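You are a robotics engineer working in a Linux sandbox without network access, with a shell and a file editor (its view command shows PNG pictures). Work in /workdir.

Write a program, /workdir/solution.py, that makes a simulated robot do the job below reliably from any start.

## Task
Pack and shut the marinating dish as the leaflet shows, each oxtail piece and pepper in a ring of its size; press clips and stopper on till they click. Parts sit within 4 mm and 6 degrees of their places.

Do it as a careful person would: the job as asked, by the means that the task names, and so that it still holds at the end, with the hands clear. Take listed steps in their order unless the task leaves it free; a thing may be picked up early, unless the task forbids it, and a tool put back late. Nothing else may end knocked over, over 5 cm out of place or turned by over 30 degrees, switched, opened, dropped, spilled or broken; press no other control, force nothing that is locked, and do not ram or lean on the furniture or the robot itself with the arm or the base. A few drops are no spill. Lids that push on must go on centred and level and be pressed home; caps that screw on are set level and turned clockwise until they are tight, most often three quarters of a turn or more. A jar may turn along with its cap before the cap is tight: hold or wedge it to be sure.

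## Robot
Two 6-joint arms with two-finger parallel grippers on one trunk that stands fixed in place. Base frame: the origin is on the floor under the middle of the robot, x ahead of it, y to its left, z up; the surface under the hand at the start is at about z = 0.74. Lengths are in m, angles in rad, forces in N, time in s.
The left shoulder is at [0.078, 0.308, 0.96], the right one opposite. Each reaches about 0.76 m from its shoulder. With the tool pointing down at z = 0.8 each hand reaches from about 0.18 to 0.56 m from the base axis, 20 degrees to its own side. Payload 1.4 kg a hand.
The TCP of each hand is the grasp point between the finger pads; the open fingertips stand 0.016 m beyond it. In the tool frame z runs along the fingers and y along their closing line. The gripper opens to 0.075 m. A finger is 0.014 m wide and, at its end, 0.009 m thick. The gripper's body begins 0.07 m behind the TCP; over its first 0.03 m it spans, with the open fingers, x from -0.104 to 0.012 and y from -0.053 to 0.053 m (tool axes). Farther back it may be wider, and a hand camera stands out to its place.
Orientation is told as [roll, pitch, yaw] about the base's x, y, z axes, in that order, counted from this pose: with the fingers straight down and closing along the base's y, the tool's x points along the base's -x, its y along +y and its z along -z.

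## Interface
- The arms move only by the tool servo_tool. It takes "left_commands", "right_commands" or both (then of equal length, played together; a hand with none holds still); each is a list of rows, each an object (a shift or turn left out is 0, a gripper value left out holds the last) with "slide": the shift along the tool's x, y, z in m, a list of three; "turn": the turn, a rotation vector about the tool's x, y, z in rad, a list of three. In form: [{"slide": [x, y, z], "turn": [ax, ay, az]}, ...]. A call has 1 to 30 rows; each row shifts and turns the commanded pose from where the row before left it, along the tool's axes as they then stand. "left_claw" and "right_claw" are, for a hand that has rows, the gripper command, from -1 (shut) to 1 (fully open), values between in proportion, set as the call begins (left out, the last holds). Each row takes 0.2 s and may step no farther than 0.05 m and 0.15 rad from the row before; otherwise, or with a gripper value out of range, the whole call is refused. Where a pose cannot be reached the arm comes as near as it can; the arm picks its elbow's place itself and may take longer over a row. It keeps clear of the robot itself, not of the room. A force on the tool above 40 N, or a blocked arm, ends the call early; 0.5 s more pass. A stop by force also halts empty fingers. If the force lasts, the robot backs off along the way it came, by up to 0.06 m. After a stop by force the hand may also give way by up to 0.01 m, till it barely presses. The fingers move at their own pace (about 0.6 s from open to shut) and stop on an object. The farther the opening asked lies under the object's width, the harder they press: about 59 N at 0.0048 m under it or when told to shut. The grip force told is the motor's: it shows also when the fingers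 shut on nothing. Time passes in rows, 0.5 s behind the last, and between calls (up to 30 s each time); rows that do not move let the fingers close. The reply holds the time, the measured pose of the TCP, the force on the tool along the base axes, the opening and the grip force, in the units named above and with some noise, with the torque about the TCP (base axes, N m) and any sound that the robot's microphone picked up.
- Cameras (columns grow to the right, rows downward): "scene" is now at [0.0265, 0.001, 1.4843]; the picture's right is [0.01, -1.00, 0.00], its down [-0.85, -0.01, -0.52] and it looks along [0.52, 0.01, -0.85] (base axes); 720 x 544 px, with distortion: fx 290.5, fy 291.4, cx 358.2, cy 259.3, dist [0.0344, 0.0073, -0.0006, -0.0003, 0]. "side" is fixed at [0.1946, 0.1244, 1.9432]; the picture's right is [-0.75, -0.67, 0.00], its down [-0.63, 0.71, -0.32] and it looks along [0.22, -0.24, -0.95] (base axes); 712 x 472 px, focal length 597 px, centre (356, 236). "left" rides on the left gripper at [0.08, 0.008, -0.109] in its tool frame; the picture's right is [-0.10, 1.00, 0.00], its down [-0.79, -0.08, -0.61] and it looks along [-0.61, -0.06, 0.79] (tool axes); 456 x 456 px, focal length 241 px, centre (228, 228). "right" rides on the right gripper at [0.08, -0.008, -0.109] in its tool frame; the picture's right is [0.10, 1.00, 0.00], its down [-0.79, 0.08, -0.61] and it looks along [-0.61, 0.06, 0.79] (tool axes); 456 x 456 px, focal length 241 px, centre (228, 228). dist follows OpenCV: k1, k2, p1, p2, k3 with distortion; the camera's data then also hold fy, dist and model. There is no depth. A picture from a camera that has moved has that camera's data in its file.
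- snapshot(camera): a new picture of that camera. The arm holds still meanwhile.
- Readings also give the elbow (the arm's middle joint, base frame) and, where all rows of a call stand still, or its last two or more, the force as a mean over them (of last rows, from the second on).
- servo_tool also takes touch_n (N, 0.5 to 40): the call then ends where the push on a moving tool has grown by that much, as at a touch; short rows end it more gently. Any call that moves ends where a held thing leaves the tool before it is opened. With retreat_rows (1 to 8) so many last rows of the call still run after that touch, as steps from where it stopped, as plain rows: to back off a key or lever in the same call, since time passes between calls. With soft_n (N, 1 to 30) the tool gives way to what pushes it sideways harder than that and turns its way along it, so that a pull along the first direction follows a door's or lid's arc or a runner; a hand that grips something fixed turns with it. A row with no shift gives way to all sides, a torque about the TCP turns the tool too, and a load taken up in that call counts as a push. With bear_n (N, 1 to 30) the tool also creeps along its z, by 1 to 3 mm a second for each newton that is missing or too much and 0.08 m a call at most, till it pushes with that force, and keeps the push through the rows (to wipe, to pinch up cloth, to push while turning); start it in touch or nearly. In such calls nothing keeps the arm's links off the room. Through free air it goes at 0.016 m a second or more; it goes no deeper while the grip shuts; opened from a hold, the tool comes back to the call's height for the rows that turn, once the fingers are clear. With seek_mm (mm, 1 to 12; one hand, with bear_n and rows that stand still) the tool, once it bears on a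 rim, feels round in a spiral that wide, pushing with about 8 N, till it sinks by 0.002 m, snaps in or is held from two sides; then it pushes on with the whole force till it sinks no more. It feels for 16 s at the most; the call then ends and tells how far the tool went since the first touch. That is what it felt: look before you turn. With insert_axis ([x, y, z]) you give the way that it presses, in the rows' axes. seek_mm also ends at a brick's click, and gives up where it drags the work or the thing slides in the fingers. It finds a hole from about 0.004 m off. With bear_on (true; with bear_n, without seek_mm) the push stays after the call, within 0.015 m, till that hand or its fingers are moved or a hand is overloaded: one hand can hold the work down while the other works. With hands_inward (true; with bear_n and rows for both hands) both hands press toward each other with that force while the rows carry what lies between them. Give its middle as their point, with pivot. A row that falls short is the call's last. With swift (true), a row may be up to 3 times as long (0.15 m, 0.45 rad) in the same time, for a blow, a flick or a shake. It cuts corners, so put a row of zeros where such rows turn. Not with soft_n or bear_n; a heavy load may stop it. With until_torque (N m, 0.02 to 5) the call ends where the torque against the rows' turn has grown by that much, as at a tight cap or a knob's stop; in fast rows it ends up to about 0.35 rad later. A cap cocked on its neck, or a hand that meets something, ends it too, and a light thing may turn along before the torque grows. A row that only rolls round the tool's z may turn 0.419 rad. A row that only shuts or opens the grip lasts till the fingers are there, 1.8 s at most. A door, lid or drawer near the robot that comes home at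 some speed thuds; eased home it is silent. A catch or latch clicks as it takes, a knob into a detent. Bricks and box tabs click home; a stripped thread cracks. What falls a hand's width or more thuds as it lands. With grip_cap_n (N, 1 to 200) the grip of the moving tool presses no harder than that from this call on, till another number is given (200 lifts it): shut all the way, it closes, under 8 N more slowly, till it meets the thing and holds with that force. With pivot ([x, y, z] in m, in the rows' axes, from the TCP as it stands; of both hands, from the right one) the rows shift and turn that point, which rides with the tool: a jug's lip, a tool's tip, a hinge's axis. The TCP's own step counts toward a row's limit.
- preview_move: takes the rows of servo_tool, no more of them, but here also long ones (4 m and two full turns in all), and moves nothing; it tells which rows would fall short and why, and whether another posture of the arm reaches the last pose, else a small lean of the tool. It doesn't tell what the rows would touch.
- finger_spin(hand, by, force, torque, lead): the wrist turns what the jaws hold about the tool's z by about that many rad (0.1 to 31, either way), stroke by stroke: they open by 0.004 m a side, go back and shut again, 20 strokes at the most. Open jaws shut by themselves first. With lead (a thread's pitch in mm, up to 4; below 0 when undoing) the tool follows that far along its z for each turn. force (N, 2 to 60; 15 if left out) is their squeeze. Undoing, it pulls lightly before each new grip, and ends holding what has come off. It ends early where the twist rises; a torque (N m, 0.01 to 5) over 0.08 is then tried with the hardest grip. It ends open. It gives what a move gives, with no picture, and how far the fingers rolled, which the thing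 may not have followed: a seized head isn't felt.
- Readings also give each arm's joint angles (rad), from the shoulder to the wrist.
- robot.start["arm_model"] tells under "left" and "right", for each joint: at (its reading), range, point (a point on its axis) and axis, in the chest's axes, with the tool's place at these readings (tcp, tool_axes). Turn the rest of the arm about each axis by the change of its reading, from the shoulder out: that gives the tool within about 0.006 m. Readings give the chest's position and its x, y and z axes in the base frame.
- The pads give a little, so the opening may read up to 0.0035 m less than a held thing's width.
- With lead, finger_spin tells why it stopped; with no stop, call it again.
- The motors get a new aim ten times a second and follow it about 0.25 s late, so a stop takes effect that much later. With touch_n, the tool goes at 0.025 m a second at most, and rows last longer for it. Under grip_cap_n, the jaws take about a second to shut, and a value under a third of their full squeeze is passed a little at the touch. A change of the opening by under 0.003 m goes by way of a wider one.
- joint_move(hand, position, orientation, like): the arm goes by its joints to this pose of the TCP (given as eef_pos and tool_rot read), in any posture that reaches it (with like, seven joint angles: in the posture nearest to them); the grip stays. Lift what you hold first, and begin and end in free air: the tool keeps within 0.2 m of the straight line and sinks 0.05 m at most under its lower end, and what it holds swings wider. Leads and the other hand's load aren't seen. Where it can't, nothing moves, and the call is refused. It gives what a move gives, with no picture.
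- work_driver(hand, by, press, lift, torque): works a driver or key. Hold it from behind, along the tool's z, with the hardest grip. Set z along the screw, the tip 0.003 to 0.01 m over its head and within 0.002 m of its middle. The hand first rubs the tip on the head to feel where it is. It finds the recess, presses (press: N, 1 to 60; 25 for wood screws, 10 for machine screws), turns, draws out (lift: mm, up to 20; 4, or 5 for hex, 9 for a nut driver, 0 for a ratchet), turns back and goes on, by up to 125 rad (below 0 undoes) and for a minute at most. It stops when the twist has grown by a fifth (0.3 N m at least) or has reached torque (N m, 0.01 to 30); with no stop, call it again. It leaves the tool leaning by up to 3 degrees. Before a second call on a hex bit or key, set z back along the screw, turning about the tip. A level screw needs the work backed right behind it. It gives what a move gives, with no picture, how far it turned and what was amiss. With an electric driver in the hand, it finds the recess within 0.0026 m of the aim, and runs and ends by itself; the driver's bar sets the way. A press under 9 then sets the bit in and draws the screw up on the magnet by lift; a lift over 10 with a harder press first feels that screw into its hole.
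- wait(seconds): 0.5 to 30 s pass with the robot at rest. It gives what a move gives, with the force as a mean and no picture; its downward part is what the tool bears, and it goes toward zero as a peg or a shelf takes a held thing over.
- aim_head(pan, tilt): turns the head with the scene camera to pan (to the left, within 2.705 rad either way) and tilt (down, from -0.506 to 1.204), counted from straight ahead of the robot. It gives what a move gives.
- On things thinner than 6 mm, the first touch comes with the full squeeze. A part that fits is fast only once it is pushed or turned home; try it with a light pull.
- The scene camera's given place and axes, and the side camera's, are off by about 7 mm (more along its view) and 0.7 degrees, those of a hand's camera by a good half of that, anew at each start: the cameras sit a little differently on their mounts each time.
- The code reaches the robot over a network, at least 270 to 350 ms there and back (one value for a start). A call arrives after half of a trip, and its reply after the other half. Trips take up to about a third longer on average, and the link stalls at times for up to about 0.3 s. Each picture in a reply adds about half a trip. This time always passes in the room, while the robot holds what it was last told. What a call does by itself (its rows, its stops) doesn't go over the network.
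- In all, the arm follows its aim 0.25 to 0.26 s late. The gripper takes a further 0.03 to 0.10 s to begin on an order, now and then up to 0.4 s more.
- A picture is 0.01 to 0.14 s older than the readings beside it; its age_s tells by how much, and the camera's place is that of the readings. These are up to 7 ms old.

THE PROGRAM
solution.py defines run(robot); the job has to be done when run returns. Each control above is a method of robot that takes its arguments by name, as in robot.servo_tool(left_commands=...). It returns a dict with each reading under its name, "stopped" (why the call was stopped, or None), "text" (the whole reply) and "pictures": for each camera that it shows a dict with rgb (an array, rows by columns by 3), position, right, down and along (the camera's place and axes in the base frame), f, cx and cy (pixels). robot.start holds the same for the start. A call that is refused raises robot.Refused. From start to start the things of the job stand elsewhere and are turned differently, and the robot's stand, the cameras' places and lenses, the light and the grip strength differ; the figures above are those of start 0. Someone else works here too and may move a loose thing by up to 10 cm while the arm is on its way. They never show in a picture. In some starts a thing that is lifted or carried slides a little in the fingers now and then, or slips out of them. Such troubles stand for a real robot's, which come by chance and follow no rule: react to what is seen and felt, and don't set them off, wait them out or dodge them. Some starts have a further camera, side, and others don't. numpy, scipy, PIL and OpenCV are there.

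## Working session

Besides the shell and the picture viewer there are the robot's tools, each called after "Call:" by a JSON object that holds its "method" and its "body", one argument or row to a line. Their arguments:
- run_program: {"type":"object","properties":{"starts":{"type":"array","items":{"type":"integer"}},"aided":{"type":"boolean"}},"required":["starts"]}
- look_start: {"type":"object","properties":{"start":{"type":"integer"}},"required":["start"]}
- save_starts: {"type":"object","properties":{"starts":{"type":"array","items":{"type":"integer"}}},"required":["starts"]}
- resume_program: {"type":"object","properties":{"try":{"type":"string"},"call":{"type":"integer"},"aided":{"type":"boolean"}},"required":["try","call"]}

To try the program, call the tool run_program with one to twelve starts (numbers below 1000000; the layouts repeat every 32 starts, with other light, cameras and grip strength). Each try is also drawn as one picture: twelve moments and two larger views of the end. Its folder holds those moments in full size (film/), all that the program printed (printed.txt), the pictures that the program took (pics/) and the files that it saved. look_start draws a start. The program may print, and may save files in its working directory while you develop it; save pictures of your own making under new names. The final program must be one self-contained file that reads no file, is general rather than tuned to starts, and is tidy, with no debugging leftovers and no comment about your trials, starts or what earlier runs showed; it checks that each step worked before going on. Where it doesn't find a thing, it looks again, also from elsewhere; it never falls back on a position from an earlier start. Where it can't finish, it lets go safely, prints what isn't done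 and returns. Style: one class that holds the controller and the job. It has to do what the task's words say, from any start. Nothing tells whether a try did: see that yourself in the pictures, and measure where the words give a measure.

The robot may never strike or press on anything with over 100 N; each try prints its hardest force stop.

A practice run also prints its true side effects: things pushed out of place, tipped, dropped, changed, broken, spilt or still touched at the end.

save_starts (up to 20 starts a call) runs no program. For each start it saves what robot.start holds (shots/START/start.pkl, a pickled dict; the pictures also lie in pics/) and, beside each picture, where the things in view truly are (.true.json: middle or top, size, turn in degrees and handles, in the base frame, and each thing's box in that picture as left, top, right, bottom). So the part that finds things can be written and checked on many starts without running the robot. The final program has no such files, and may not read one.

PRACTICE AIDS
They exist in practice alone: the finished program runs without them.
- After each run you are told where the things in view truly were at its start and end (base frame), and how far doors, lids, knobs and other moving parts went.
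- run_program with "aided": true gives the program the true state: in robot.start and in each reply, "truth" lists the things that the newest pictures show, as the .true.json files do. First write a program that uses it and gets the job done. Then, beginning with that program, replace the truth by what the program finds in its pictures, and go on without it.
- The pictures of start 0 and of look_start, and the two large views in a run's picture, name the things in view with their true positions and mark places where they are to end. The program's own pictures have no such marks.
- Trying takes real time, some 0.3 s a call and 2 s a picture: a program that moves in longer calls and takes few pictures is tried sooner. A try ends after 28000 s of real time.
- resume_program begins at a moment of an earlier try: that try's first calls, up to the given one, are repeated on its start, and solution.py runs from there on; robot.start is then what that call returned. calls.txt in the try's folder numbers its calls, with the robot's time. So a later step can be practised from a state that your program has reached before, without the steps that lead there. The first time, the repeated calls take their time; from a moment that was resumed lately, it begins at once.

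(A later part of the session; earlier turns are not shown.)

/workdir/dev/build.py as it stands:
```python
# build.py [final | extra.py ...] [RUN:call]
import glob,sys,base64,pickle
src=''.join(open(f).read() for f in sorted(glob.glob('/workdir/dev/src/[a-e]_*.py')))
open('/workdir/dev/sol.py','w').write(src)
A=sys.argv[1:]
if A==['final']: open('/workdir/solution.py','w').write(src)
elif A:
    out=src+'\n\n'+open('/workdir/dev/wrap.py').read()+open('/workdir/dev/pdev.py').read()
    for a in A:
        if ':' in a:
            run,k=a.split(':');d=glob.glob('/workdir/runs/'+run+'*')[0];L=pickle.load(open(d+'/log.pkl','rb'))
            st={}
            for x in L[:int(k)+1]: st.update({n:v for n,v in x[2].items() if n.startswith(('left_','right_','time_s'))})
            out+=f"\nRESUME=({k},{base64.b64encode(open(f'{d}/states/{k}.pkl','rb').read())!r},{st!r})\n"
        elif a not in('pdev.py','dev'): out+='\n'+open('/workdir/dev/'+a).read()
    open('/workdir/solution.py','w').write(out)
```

```bash
cd /workdir/dev; cat src/e_job.py
```

```text
    # ------------------------------------------------------------ planning a carry

    def rise(self, pose):
        """How far a thing must be lifted from this pose before it can be moved sideways."""
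        return max(HOVER, TABLE + RIM * MM + 0.02 - pose[2, 3]) if self.in_dish(pose) else HOVER

    def options(self, thing, pose, makeshifts=False):
        """For each hand and grip, the cost of each turn (rows) and tilt (columns) of the hand at that pose."""
        tables = {}
        for hand in SIDE:
            for grip in (grip for grip in thing.kind.grips if makeshifts or not grip.plain):
                poses = pose @ grip.tool(YAWS[:, None], TILTS[None])
                cost = self.strain(hand, poses) + self.strain(hand, shift(z=self.rise(pose)) @ poses, 0.6)
                cost = (cost + grip.cost) / 2 + (TILTS / (25 * DEG)) ** 2
                cost += 2.5 * self.shunning(hand, poses) + 6 * self.blindness(hand, poses)
                cost += 2 * self.screened(shift(z=HOVER) @ poses @ MOUNT[hand], pose[:3, 3] + (0, 0, 0.015))
                cost[~np.isin(ANY, grip.turns if grip.plain else ANY)] = np.inf
                reached = np.isfinite(cost)
                if reached.any():
                    gap, way = (grip.width + grip.spare) * MM, [poses[reached]]
                    if pose[0, 3] < 0.2:        # under the beam's edge, the way down is slanted
                        way += [self.skirting(hand, shift(z=k * HOVER / 3) @ way[0], gap) for k in range(4)]
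                    room = np.min([self.room(hand, stage, gap, [thing], enough=0.02) for stage in way], 0) - MM
                    cost[reached] += np.where(room < 0, np.inf, 4 * np.exp(-np.abs(room) / 0.004))
                    tables[hand, grip] = cost
        return tables

    def seatings(self, thing, seat):
        """The options at a seat: the flatter the camera looks past a small thing, the less it sees of the seat."""
        slant = 0 if thing.kind in FLAT else 2 * (np.maximum(34 * DEG + TILTS, 0) / (52 * DEG)) ** 6
        slant = (TILTS / (25 * DEG)) ** 2 if thing.kind is RACK else slant
        return {key: cost + slant for key, cost in self.options(thing, seat.pose()).items()}

    def carries(self, thing, site, taking, leaving, turns=(0,)):
        """The cheapest carry for each turn of the thing at its source (rows) and on the site (columns)."""
        best = np.full((len(turns), 24), Carry(np.inf))
        for hand, grip in (key for key in taking if (key[0], key[1].plain or key[1]) in leaving):
            facing = np.array(grip.turns)
            source = taking[hand, grip][(facing + np.array(turns)[:, None]) % 24]
            goal = leaving[hand, grip.plain or grip][(facing + np.arange(24)[:, None]) % 24]
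            cost = (source[:, None] + goal[None]).reshape(len(turns), 24, -1)
            for row, col in np.argwhere(np.isfinite(cost.min(-1))):
                least, (i, j) = cost[row, col].min(), divmod(cost[row, col].argmin(), len(TILTS))
                if least < best[row, col].cost:
                    best[row, col] = Carry(least, thing, site, hand, grip, YAWS[facing[i]], TILTS[j], YAWS[col])
        return best

    def direct(self, thing, seat, taking):
        """The cheapest single carry to this seat; a thing that is nearly on it keeps its heading."""
        turns = list(thing.kind.turns)
        if self.nearly_on(thing, seat):
            turns = [min(turns, key=lambda k: abs(wrap(heading(seat.pose()) + YAWS[k] - heading(thing.pose))))]
        carries = self.carries(thing, seat, taking, self.seatings(thing, seat))
        return min(carries[0, turns], key=lambda carry: carry.cost)

    @staticmethod
    def nearly_on(thing, seat):
        return seat.final and apart(thing.pose, seat.pose()) < 0.015

    def resting_places(self, view, thing, takers, leavers):
        """Free places between the hands, each with the turns in which the thing fits there."""
        rim = thing.hull() * (1, 1, 0)
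        rim = rim * (1 + 0.012 / np.linalg.norm(rim, axis=1, keepdims=True))
        cells = np.rint((rim @ SPINS[:, :3, :3].transpose(0, 2, 1))[..., 1::-1] / CELL).astype(int)
        places = []
        for colour, height in (("wood", TABLE), ("white", TABLE + 0.004)):
            free = view.chart(colour, height)
            if colour == "wood":
                own = view.on_level(view.pixels(apply(thing.pose, thing.hull() * 1.1)), height)[:, :2] - CHART[0, 0, :2]
                cv2.fillConvexPoly(free, cv2.convexHull(np.rint(own / CELL).astype(np.int32)), 1)
                free &= CHART[..., 0] > table_edge(view, self.one(DISH).pose) + 0.008
            else:
                floors = [Block(tray.pose, np.array([0.108, 0.065, 1])) for tray in self.all(TRAY)]
                free &= np.any([floor.distance(CHART) < 0 for floor in floors], 0)
            room = cv2.distanceTransform(cv2.medianBlur(free, 3), cv2.DIST_L2, 3) * CELL
            for row, col in np.argwhere(room[::8, ::8] > np.abs(rim[:, 1]).max() * 0.9) * 8:
                covered = np.clip(cells + (row, col), 0, np.array(room.shape) - 1)
                fits = (room[covered[..., 0], covered[..., 1]] > 0).all(1)
                if fits.any():
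                    site = Site(None, shift(*CHART[row, col, :2], height))
                    places.append((site, fits, 2 * math.exp(-room[row, col] / 0.03)))
        if thing.kind is RACK:
            crosswise = np.abs(np.sin(YAWS)) > 0.85
            places += [(Site(self.one(DISH), shift(x, 0, RIM * MM)), crosswise, 0.5) for x in (-0.03, 0.0, 0.03)]

        def effort(place):
            reach = {hand: np.linalg.norm(place[0].pose()[:2, 3] - SHOULDER[hand][:2]) for hand in SIDE}
            return place[2] + sum(min(cost + ((reach[hand] - 0.36) / 0.17) ** 2 for hand, cost in hands)
                                  for hands in (takers, leavers))

        chosen = []
        for place in sorted(places, key=effort):
            if len(chosen) < 12 and all(place[0].host or apart(place[0].pose(), c[0].pose()) > 0.03 for c in chosen):
                chosen.append(place)
        return chosen

    def relay(self, view, thing, seat):
        """The first of two carries that bring the thing to its seat, with the cost of both."""
        taking, leaving = self.options(thing, thing.pose, True), self.seatings(thing, seat)
        takers, leavers = ([(hand, cost.min()) for (hand, _), cost in tables.items() if np.isfinite(cost).any()]
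                           for tables in (taking, leaving))
        best = Carry(np.inf)
        for site, fits, _ in self.resting_places(view, thing, takers, leavers) if takers and leavers else []:
            there = self.options(thing, site.pose())
            second = self.carries(thing, seat, there, leaving, ANY)
            for k, first in enumerate(self.carries(thing, site, taking, there)[0]):
                cost = first.cost + min(carry.cost for carry in second[k, list(thing.kind.turns)])
                if fits[k] and cost < best.cost:
                    best = replace(first, cost=cost)
        return best

    def dragging(self, handle, end):
        """The carry that slides the dish to this pose by the rack's tab or the lid's knob."""
        dish, taking = self.one(DISH), self.options(handle, handle.pose)
        start, spin = dish.pose, math.pi * round(wrap(heading(handle.pose) - heading(dish.pose)) / math.pi)
        self.update(dish, end)
        leaving = self.options(handle, handle.pose)
        self.update(dish, start)
        return replace(self.carries(handle, handle.seat, taking, leaving)[0, 0], spin=spin, slide=end)

    def slide_for(self, thing, seats):
        """The slide of the dish that best frees a thing which is caught beside it."""
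        def least(tables, default):
            return min([default] + [cost.min() for cost in tables.values()])

        dish, best = self.one(DISH), Carry(np.inf)
        handle = next((top for top in self.all(LID) + self.all(RACK) if top.seat), None)
        if handle is None or self.in_dish(thing.pose) or dish.distance(thing.pose) > 0.12:
            return best
        rim = np.vstack([np.linspace(box(*bulk[:6]), np.roll(box(*bulk[:6]), 2, 0), 12) for bulk in DISH.bulk])
        rim = rim.reshape(-1, 3) * (1, 1, 0) + (0, 0, 0.012)
        loose = [other for other in self.things if not other.seat and other is not dish]
        start, obstacles = dish.pose, self.leaflets + [block for other in loose for block in other.blocks()]
        for x, y, yaw in SLIDES:
            end = start @ np.linalg.inv(self.slid) @ upright(x, y, 0, yaw)
            way = np.array([start @ step(between(start, end) * share) for share in np.linspace(0, 1, 5)])
            room = clearance(spread_over(way, rim), obstacles, 0.012)
            if room[1:].min() < min(0.008, room[0]) or end[0, 3] < start[0, 3] - 0.005 or apart(start, end) < 0.012:
                continue
            self.update(dish, end)
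            cost = least(self.options(thing, thing.pose, True), np.inf)
            cost += abs(yaw) / (8 * DEG) + apart(start, end) / 0.025
            if cost < best.cost:
                cost += np.mean([least(self.options(thing, seat.pose()), 40.0) for seat in seats]) / 2
            self.update(dish, start)
            if cost < best.cost and cost + (drag := self.dragging(handle, end)).cost / 2 < best.cost:
                best = replace(drag, cost=cost + drag.cost / 2)
        return best

    def urgent(self, thing):
        """A clip between the dish and the trunk comes first: once others are on, a slide of the dish undoes them."""
        hemmed_in = thing.pose[0, 3] < 0.26 and 0 < self.one(DISH).distance(thing.pose) < 0.07
        return thing.kind is CLIP and hemmed_in and not self.in_dish(thing.pose) and not self.on_lid()

    def plan(self, things, seats):
        """The next carry: of a fair match of things to seats the hardest first, by a resting place if need be."""
        direct = np.empty((len(things), len(seats)), object)
        for i, thing in enumerate(things):
            taking = self.options(thing, thing.pose)
            for j, seat in enumerate(seats):
                direct[i, j] = self.direct(thing, seat, taking)
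                if self.nearly_on(thing, seat) and np.isfinite(direct[i, j].cost):
                    return direct[i, j]
        costs = np.array([[min(carry.cost, 30.0) for carry in row] for row in direct])
        pairs = sorted(zip(*linear_sum_assignment(costs)), key=lambda pair: (
            costs[pair] > EASY and not self.urgent(things[pair[0]]), -costs[pair]))
        view = None
        for i, j in pairs:
            best = direct[i, j]
            if best.cost > EASY:
                relay = self.relay(view := view or self.survey(), things[i], seats[j])
                best = relay if relay.cost + 0.5 < best.cost else best
            if not np.isfinite(best.cost) and self.urgent(things[i]):
                best = self.slide_for(things[i], seats)
            if np.isfinite(best.cost):
                return best
        best = min((self.slide_for(thing, seats) for thing in things), key=lambda carry: carry.cost)
        if not np.isfinite(best.cost):
            self.daring = min(self.daring + 0.002, 0.006)
            raise Setback("no hand can bring the " + things[0].kind.name + " to its place")
        return best

    # ------------------------------------------------------------ taking and putting

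    def above(self, hand, pose, gap, least, without=()):
        """The lowest pose straight over this one that is in reach and well clear of everything."""
        poses = self.skirting(hand, np.array([shift(z=least + k * 0.012) @ pose for k in range(4)]), gap)
        poses = poses[:max(1, np.isfinite(self.strain(hand, poses, 0.5)).sum())]
        return poses[np.minimum(self.room(hand, poses, gap, without), 0.018).argmax()]

    def opening(self, carry, goal):
        """The opening that leaves most room on both sides of the fingers, and the room outside them."""
        width = carry.grip.width + carry.grip.spare
        gaps = np.minimum((width + np.array([8, 4, 0])) * MM, WIDEST)
        room = np.array([self.room(carry.hand, goal[None], gap, [carry.thing])[0] for gap in gaps])
        best = np.minimum(room, (gaps - (width - 8) * MM) / 2).argmax()
        return gaps[best], room[best]

    def grasp(self, carry):
        """Close the fingers on the thing; False if a close look shows it so changed that a new plan is needed."""
        hand, thing = carry.hand, carry.thing
        planned, on_rim = thing.pose, self.on_rim(thing)
        if thing.kind in FLAT and carry.site.host and (on_rim or not self.in_dish(planned)):
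            placing = carry.site.pose() @ turn(2, carry.spin) @ carry.grasp()
            view, _ = self.host_in_view(hand, carry.site.host, near=placing)
            if on_rim and self.look_closely(view, thing, 0.036) is None:
                raise Setback("the rack is not where it was seen", thing)
        kind, before = thing.kind, thing.pose
        gap, _ = self.opening(carry, before @ carry.grasp())
        hover = self.above(hand, before @ carry.grasp(), gap, self.rise(before), [thing])
        self.travel(hand, hover, gap)
        pose = self.look_closely(view := self.look(hand), thing)
        if pose is None:
            self.call("wait", seconds=1.5)
            pose = self.look_closely(view := self.look(hand), thing, 0.036)
        if pose is None:
            pose = self.look_closely(view := self.go_and_look(hand, apply(before, thing.hull())), thing, 0.036)
            if pose is None:
                self.ghosts.append(thing)
                raise Setback("the " + kind.name + " is not where it was seen", thing)
            self.travel(hand, hover, gap)
        if kind is RACK and self.in_dish(before) and not thing.seat:
            self.update(self.one(DISH), thing.pose @ np.linalg.solve(before, self.one(DISH).pose))
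        for other in self.things:
            if other is not thing and not other.seat and not thing.seat and not self.in_dish(pose):
                if other.distance(pose) < 0.07:
                    self.look_closely(view, other, 0.018)
        turned = wrap(heading(pose) - heading(planned))
        if kind is SMALL or kind is LARGE and (carry.grip.turns == ANY or abs(wrap(turned, math.pi)) < 15 * DEG):
            carry.facing, carry.spin, turned = carry.facing - turned, carry.spin + turned, 0.0
        goal = shift(z=pose[2, 3] - thing.pose[2, 3]) @ thing.pose @ carry.grasp()
        gap, room = self.opening(carry, goal)
        if (thing.kind is not kind or apart(pose, before) > 0.014 or abs(turned) > 12 * DEG
                or not np.isfinite(self.strain(hand, goal, 0.4)) or room < 0):
            return False
        self.close_on(carry, goal, gap, np.linalg.inv(carry.grasp(shut=True)))
        if kind in OXTAIL:
            self.check_hold(hand, self.look(hand), resting=True)
        return True

    def sidestep(self, hand, goal, without):
        """The goal, shifted a little to the side on which the hand has most room."""
< truncated lines 243-489 >
...ry)
        else:
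            (self.insert if kind in FLAT else self.click)(carry, self.bring(carry))
        self.stand(carry.thing, site.pose() @ turn(2, heading(self.held(hand)) - heading(site.pose())))
        return self.release(hand)

    def correct(self, carry, tool, share=1.0):
        """Take the thing with the tool in this pose, and move it by that share of the way to its seat."""
        hand, thing, site = carry.hand, carry.thing, carry.site.pose()
        seat = thing.pose @ step(between(thing.pose, site @ turn(2, self.spin_on(site, thing))) * share)
        gap = self.arms[hand].held_gap + RELEASE if thing.kind in FOOD else self.opening(carry, tool)[0]
        self.travel(hand, self.above(hand, tool, gap, self.rise(thing.pose), [thing]), gap)
        self.close_on(carry, tool, gap, np.linalg.solve(tool, thing.pose))
        if thing.kind is RACK:
            self.lift(hand, 0.018)
        self.touch_down(hand, seat @ np.linalg.inv(self.arms[hand].in_hand), 0.004)
        self.stand(thing, seat)
        return self.release(hand)

    # ------------------------------------------------------------ checking

    def host_in_view(self, hand, host, view=None, near=None, points=None):
        """A picture of the host and its pose in it; if the given picture will not do, others are taken."""
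        views = []
        while len(views) < 3:
            if view is None:
                whole = apply(self.one(DISH).pose, box(0, 0, 140, 82, 45, 45))
                view = self.go_and_look(hand, whole if points is None or views else points, views, near=near)
            pose = self.locate(view, host)
            if pose is not None:
                self.update(host, pose)
                return view, pose
            views, view = views + [view], None
        raise Setback("the " + host.kind.name + " is not where it was seen")

    @staticmethod
    def spin_on(seat, thing):
        """The turn on the seat that is nearest to the thing's heading among those that leave it well placed."""
        turned = heading(thing.pose) - heading(seat)
        return turned if thing.kind.turns == ANY else turned - wrap(turned, math.pi)

    def measure(self, view, host_pose, thing, site):
        """How far the thing is from its site in this picture, as a step in the site's axes; None if it is not seen."""
        place, spin = host_pose @ site.offset, turn(2, self.spin_on(site.pose(), thing))
        known, thing.pose = thing.pose, place @ spin
        pose = self.locate(view, thing, 0.015, free=True)
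        thing.pose = known
        if pose is None:
            return None
        miss = between(place @ spin, pose)
        self.stand(thing, site.pose() @ spin @ upright(miss[0], miss[1], 0, miss[5]))
        return miss

    @staticmethod
    def sits(kind, miss, leeway):
        highest = miss[2] + abs(miss[3]) * 0.078 + abs(miss[4]) * 0.12
        off = np.linalg.norm(miss[:2])
        if kind is LID:
            return off < 0.0032 and highest < 0.0045
        return off < leeway if kind in FOOD else off + 0.04 * abs(miss[5]) < leeway and highest < 0.009

    def confirm(self, carry, tool):
        """Look where the thing has come to rest and set it right; it is done only once it is seen on its seat."""
        hand, thing, site, kind = carry.hand, carry.thing, carry.site, carry.thing.kind
        if kind in CLICKING and site.final and not self.clicked():
            thing.seat = None
            self.press(hand, thing, tool)
            thing.seat = site if self.clicked() else None
        if kind in CLICKING or thing.seat or not site.final:
            return
        for share in (1.0, 0.65, 0.65, None):
            eye = self.tool(hand) @ MOUNT[hand]
            steep = kind in FOOD and apart(eye, thing.pose) < math.tan(12 * DEG) * (eye[2, 3] - thing.pose[2, 3] - 0.03)
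            points = apply(thing.pose, thing.hull()) if kind in FOOD else None
            view, host_pose = self.host_in_view(hand, site.host, self.look(hand) if steep else None, points=points)
            miss = self.measure(view, host_pose, thing, site)
            if miss is None:
                raise Setback("the " + kind.name + " is not where it was put", thing)
            leeway = min((1.4 if kind is RACK else 2.0) + 0.25 * thing.tries, 3.4) * MM
            thing.seat, thing.tries = site if self.sits(kind, miss, leeway) else None, thing.tries + 1
            if thing.seat or kind is LID or not share or np.linalg.norm(miss[:2]) > 0.008:
                return
            tool = self.correct(carry, tool, share)

    def on_lid(self):
        return [thing for thing in self.all(*CLICKING) if thing.seat]

    def press_again(self):
        """After a pop, press the parts on the lid in turn till the missing click comes, or see which one is off."""
        for thing in self.on_lid():
            carry = self.direct(thing, thing.seat, self.options(thing, thing.pose))
            if self.latched < len(self.on_lid()) and np.isfinite(carry.cost):
                self.park(OTHER[carry.hand])
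                self.host_in_view(carry.hand, thing.seat.host, near=thing.pose @ carry.grasp())
                self.press(carry.hand, thing, thing.pose @ carry.grasp())
        if self.latched < len(self.on_lid()):
            self.inspect(self.on_lid())
        self.latched = len(self.on_lid())

    def inspect(self, things, closely=False):
        """Look whether these things are all still on their seats; those that are not count as loose again."""
        host = things[0].seat.host
        hand = min(SIDE, key=lambda hand: (not self.arms[hand].calibrated, apart(host.pose, shift(*SHOULDER[hand]))))
        self.park(OTHER[hand])
        view, dish_pose = self.host_in_view(hand, host.seat.host) if host.kind is RACK else (None, None)
        if view:        # the rack creeps a little as it is packed
            self.measure(view, dish_pose, host, host.seat)
        view, host_pose = self.host_in_view(hand, host, view)
        for thing in things:
            known = thing.pose
            seen = thing.tries and not closely and self.measure(view, host_pose, thing, thing.seat) is not None
            if seen and apart(known, thing.pose) < 0.002:
                thing.pose = known
                if self.good_enough(thing, thing.seat):
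                    continue
            close_up = self.host_in_view(hand, host, points=apply(thing.pose, thing.hull()))
            miss = self.measure(*close_up, thing, thing.seat)
            if miss is None or not self.sits(thing.kind, miss, 5 * MM) or not self.good_enough(thing, thing.seat):
                thing.seat = None
            if miss is None:
                raise Setback("the " + thing.kind.name + " is no longer where it was put", thing)

    def good_enough(self, thing, seat):
        """Whether the thing may stay where it is on its seat; the harder it is to set right, the more is let pass."""
        off = apart(thing.pose, seat.pose())
        if self.finishing and thing.kind in FOOD and off < 5 * MM:
            off = self.astray(thing)
        if not min(2.55 + 0.15 * thing.tries, 3.5) * MM < off < 5 * MM:
            return off < 5 * MM
        return thing.tries > 7 or not np.isfinite(self.direct(thing, seat, self.options(thing, thing.pose)).cost)

    def centred(self, rack):
        """The pose that the rack would have in the very middle of the dish."""
        return rack.seat.pose() @ turn(2, self.spin_on(rack.seat.pose(), rack))

    def astray(self, food):
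        """How far a piece is from the middle of its ring, or from where that would be if the rack were centred."""
        rack = self.one(RACK)
        return max(min(apart(food.pose, pose @ ring) for ring in RINGS) for pose in (rack.pose, self.centred(rack)))

    def touch_up(self):
        """Before the lid goes on, centre the rack and look closely at each piece; False if that has been seen to."""
        if not self.centre_rack() and self.finishing:
            return False
        self.finishing, self.stirred = True, True
        self.inspect(self.all(*FOOD), closely=True)
        self.stirred = False
        return True

    def centre_rack(self):
        """Shift the packed rack to the middle of the dish if it has crept too far out; False if there is no need."""
        rack = self.one(RACK)
        crept = max(apart(rack.pose @ ring, self.centred(rack) @ ring) for ring in RINGS)
        if max(apart(rack.pose, self.centred(rack)), 0.7 * crept) < 3.2 * MM or self.centrings == 3:
            return False
        carry = self.direct(rack, rack.seat, self.options(rack, rack.pose))
        if not np.isfinite(carry.cost):
            return False
        hand, self.centrings, self.stirred = carry.hand, self.centrings + 1, True
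        self.park(OTHER[hand])
        self.travel(hand, shift(z=self.rise(rack.pose)) @ rack.pose @ carry.grasp(), 0.03)
        self.host_in_view(hand, rack, self.look(hand))
        self.correct(carry, rack.pose @ carry.grasp())
        return True

    # ------------------------------------------------------------ the job

    def back_off(self, hand):
        """Rise toward free air, as far as the arm reaches."""
        tool = self.tool(hand)
        poses = np.array([shift(z=height) @ tool for height in np.linspace(0, np.clip(0.87 - tool[2, 3], 0, 0.07), 8)])
        self.straight(hand, poses[np.cumprod(self.strain(hand, poses[1:], 0.0) < 9).sum()], end_lag=0)

    def put_back(self, hand):
        """Set what the hand holds down where it came from."""
        thing, tool = self.arms[hand].holds, self.tool(hand)
        back = thing.pose @ np.linalg.inv(self.arms[hand].in_hand)
        if apart(tool, back) > 0.02 or np.linalg.norm(between(tool, back)[3:]) > 5 * DEG:
            self.back_off(hand)
            self.travel(hand, shift(z=self.rise(thing.pose)) @ back)
        return self.touch_down(hand, back)

    def let_go(self):
        """Free both hands: what is still held goes back, or else straight down till it rests."""
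        for hand, arm in self.arms.items():
            if thing := arm.holds:
                if not thing.seat and (self.slipped(hand) or self.attempt(lambda: self.put_back(hand)) is None):
                    self.things = [other for other in self.things if other is not thing]
                    if self.pinching(hand):
                        self.straight(hand, shift(z=TABLE - self.held(hand)[2, 3]) @ self.tool(hand), 0.007, touch_n=10)
                arm.holds = None
                self.drive(hand, [], 3, gap=arm.held_gap + RELEASE)
            for _ in range(3):
                if self.pinching(hand):
                    self.drive(hand, [], 4, gap=self.gap(hand) + 0.008)
            if self.tool(hand)[2, 3] < 0.85:
                self.back_off(hand)

    def to_do(self):
        """The leaflet's steps that are not done, each with its empty seats."""
        def empty(kind, offset):
            return not any(thing.seat and apart(thing.seat.offset, offset) < 0.01 for thing in self.all(kind))

        steps = [(kind, host, [offset for offset in offsets if empty(kind, offset)], depth)
                 for kind, host, offsets, depth in STEPS]
        return [entry for entry in steps if entry[2]]

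    def slide_back(self):
        """Return a dish that had to be slid far to where it stood; False if there is no need."""
        if apart(self.slid, np.eye(4)) < 0.04:
            return False
        carry = self.dragging(self.one(LID), self.one(DISH).pose @ np.linalg.inv(self.slid))
        if not np.isfinite(carry.cost):
            raise Setback("no hand can slide the dish back")
        self.park(OTHER[carry.hand])
        if self.grasp(carry):
            self.put(carry)
        return True

    def advance(self):
        """Make the next move of the job; False once all is done."""
        if self.latched < len(self.on_lid()):
            self.press_again()
        if self.stirred and (packed := [food for food in self.all(*FOOD) if food.seat]):
            self.inspect(packed)
        self.stirred = False
        if not self.to_do():
            return self.slide_back()
        kind, host, offsets, depth = self.to_do()[0]
        if kind is LID and not self.covered() and self.touch_up():
            return True
        self.scan(OXTAIL if kind in OXTAIL else (kind,))
        if not self.loose(kind):
            raise Setback("a " + kind.name + " is not to be seen", *self.loose(*OXTAIL))
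        for hand, arm in self.arms.items():
            if not arm.calibrated and (hand == "left" or kind is not RACK):
                self.calibrate(hand)
        if host is RACK:        # a rack that is off the dish's middle is partly made up for
            halfway = step(between(self.one(RACK).pose, self.centred(self.one(RACK))) / 2)
            offsets = [halfway @ offset for offset in offsets]
        seats = [Site(self.one(host), offset, depth, True) for offset in offsets]
        for thing, seat in ((thing, seat) for thing in self.loose(kind) for seat in seats):
            if kind in FOOD and self.good_enough(thing, seat):
                thing.seat, self.stirred = seat, True
                return True
        carry = self.plan(self.loose(kind), seats)
        if not self.arms[carry.hand].calibrated:
            self.calibrate(carry.hand)
            return True
        self.park(OTHER[carry.hand])
        if self.grasp(carry):
            self.stirred = kind in FOOD and carry.site.final
            self.daring = self.daring if carry.slide is not None else 0.0
            self.confirm(carry, self.put(carry))
        return True

    def attempt(self, *moves):
        """The result of the last of these moves, or None if one of them meets with a setback."""
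        try:
            return [move() for move in moves][-1]
        except (Setback, self.robot.Refused, ArithmeticError, ValueError, cv2.error) as setback:
            print("Setback:", *setback.args[:1])
            self.shunned += [(hand, self.tool(hand)) for hand, arm in self.arms.items() if not arm.parked]
            self.things = [thing for thing in self.things if thing.seat or thing not in setback.args[1:]]
            return None

    def run(self):
        busy, idle, most = None, 0, 0
        while busy is not False and idle < PATIENCE:
            busy = self.attempt(self.advance) if busy else self.attempt(self.let_go, self.survey, self.advance)
            seated = sum(thing.seat is not None for thing in self.things)
            idle, most = 0 if seated > most else idle + (0.5 if busy else 1), max(most, seated)
        self.attempt(self.let_go)
        for hand in SIDE:
            self.attempt(lambda: self.park(hand))
        missing = ", ".join(f"{len(offsets)} x {kind.name}" for kind, _, offsets, _ in self.to_do())
        print("Not done: " + missing if missing else "The dish is packed and shut.")


def run(robot):
    DishPacker(robot).run()
```

```bash
cd /workdir/dev; cat pat.py; python build.py pat.py; python -c "import ast;ast.parse(open('/workdir/solution.py').read())"; tail -5 /workdir/solution.py
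```

```text
PATIENCE=12
    finally:
        r.log[0]=('start',{},dict(r.log[0][2],pictures={n:dict(p,rgb=cv2.imencode('.jpg',p['rgb'])[1]) for n,p in r.log[0][2]['pictures'].items() if 'rgb' in p}))
        r.save();s.note('END')

PATIENCE=12
```

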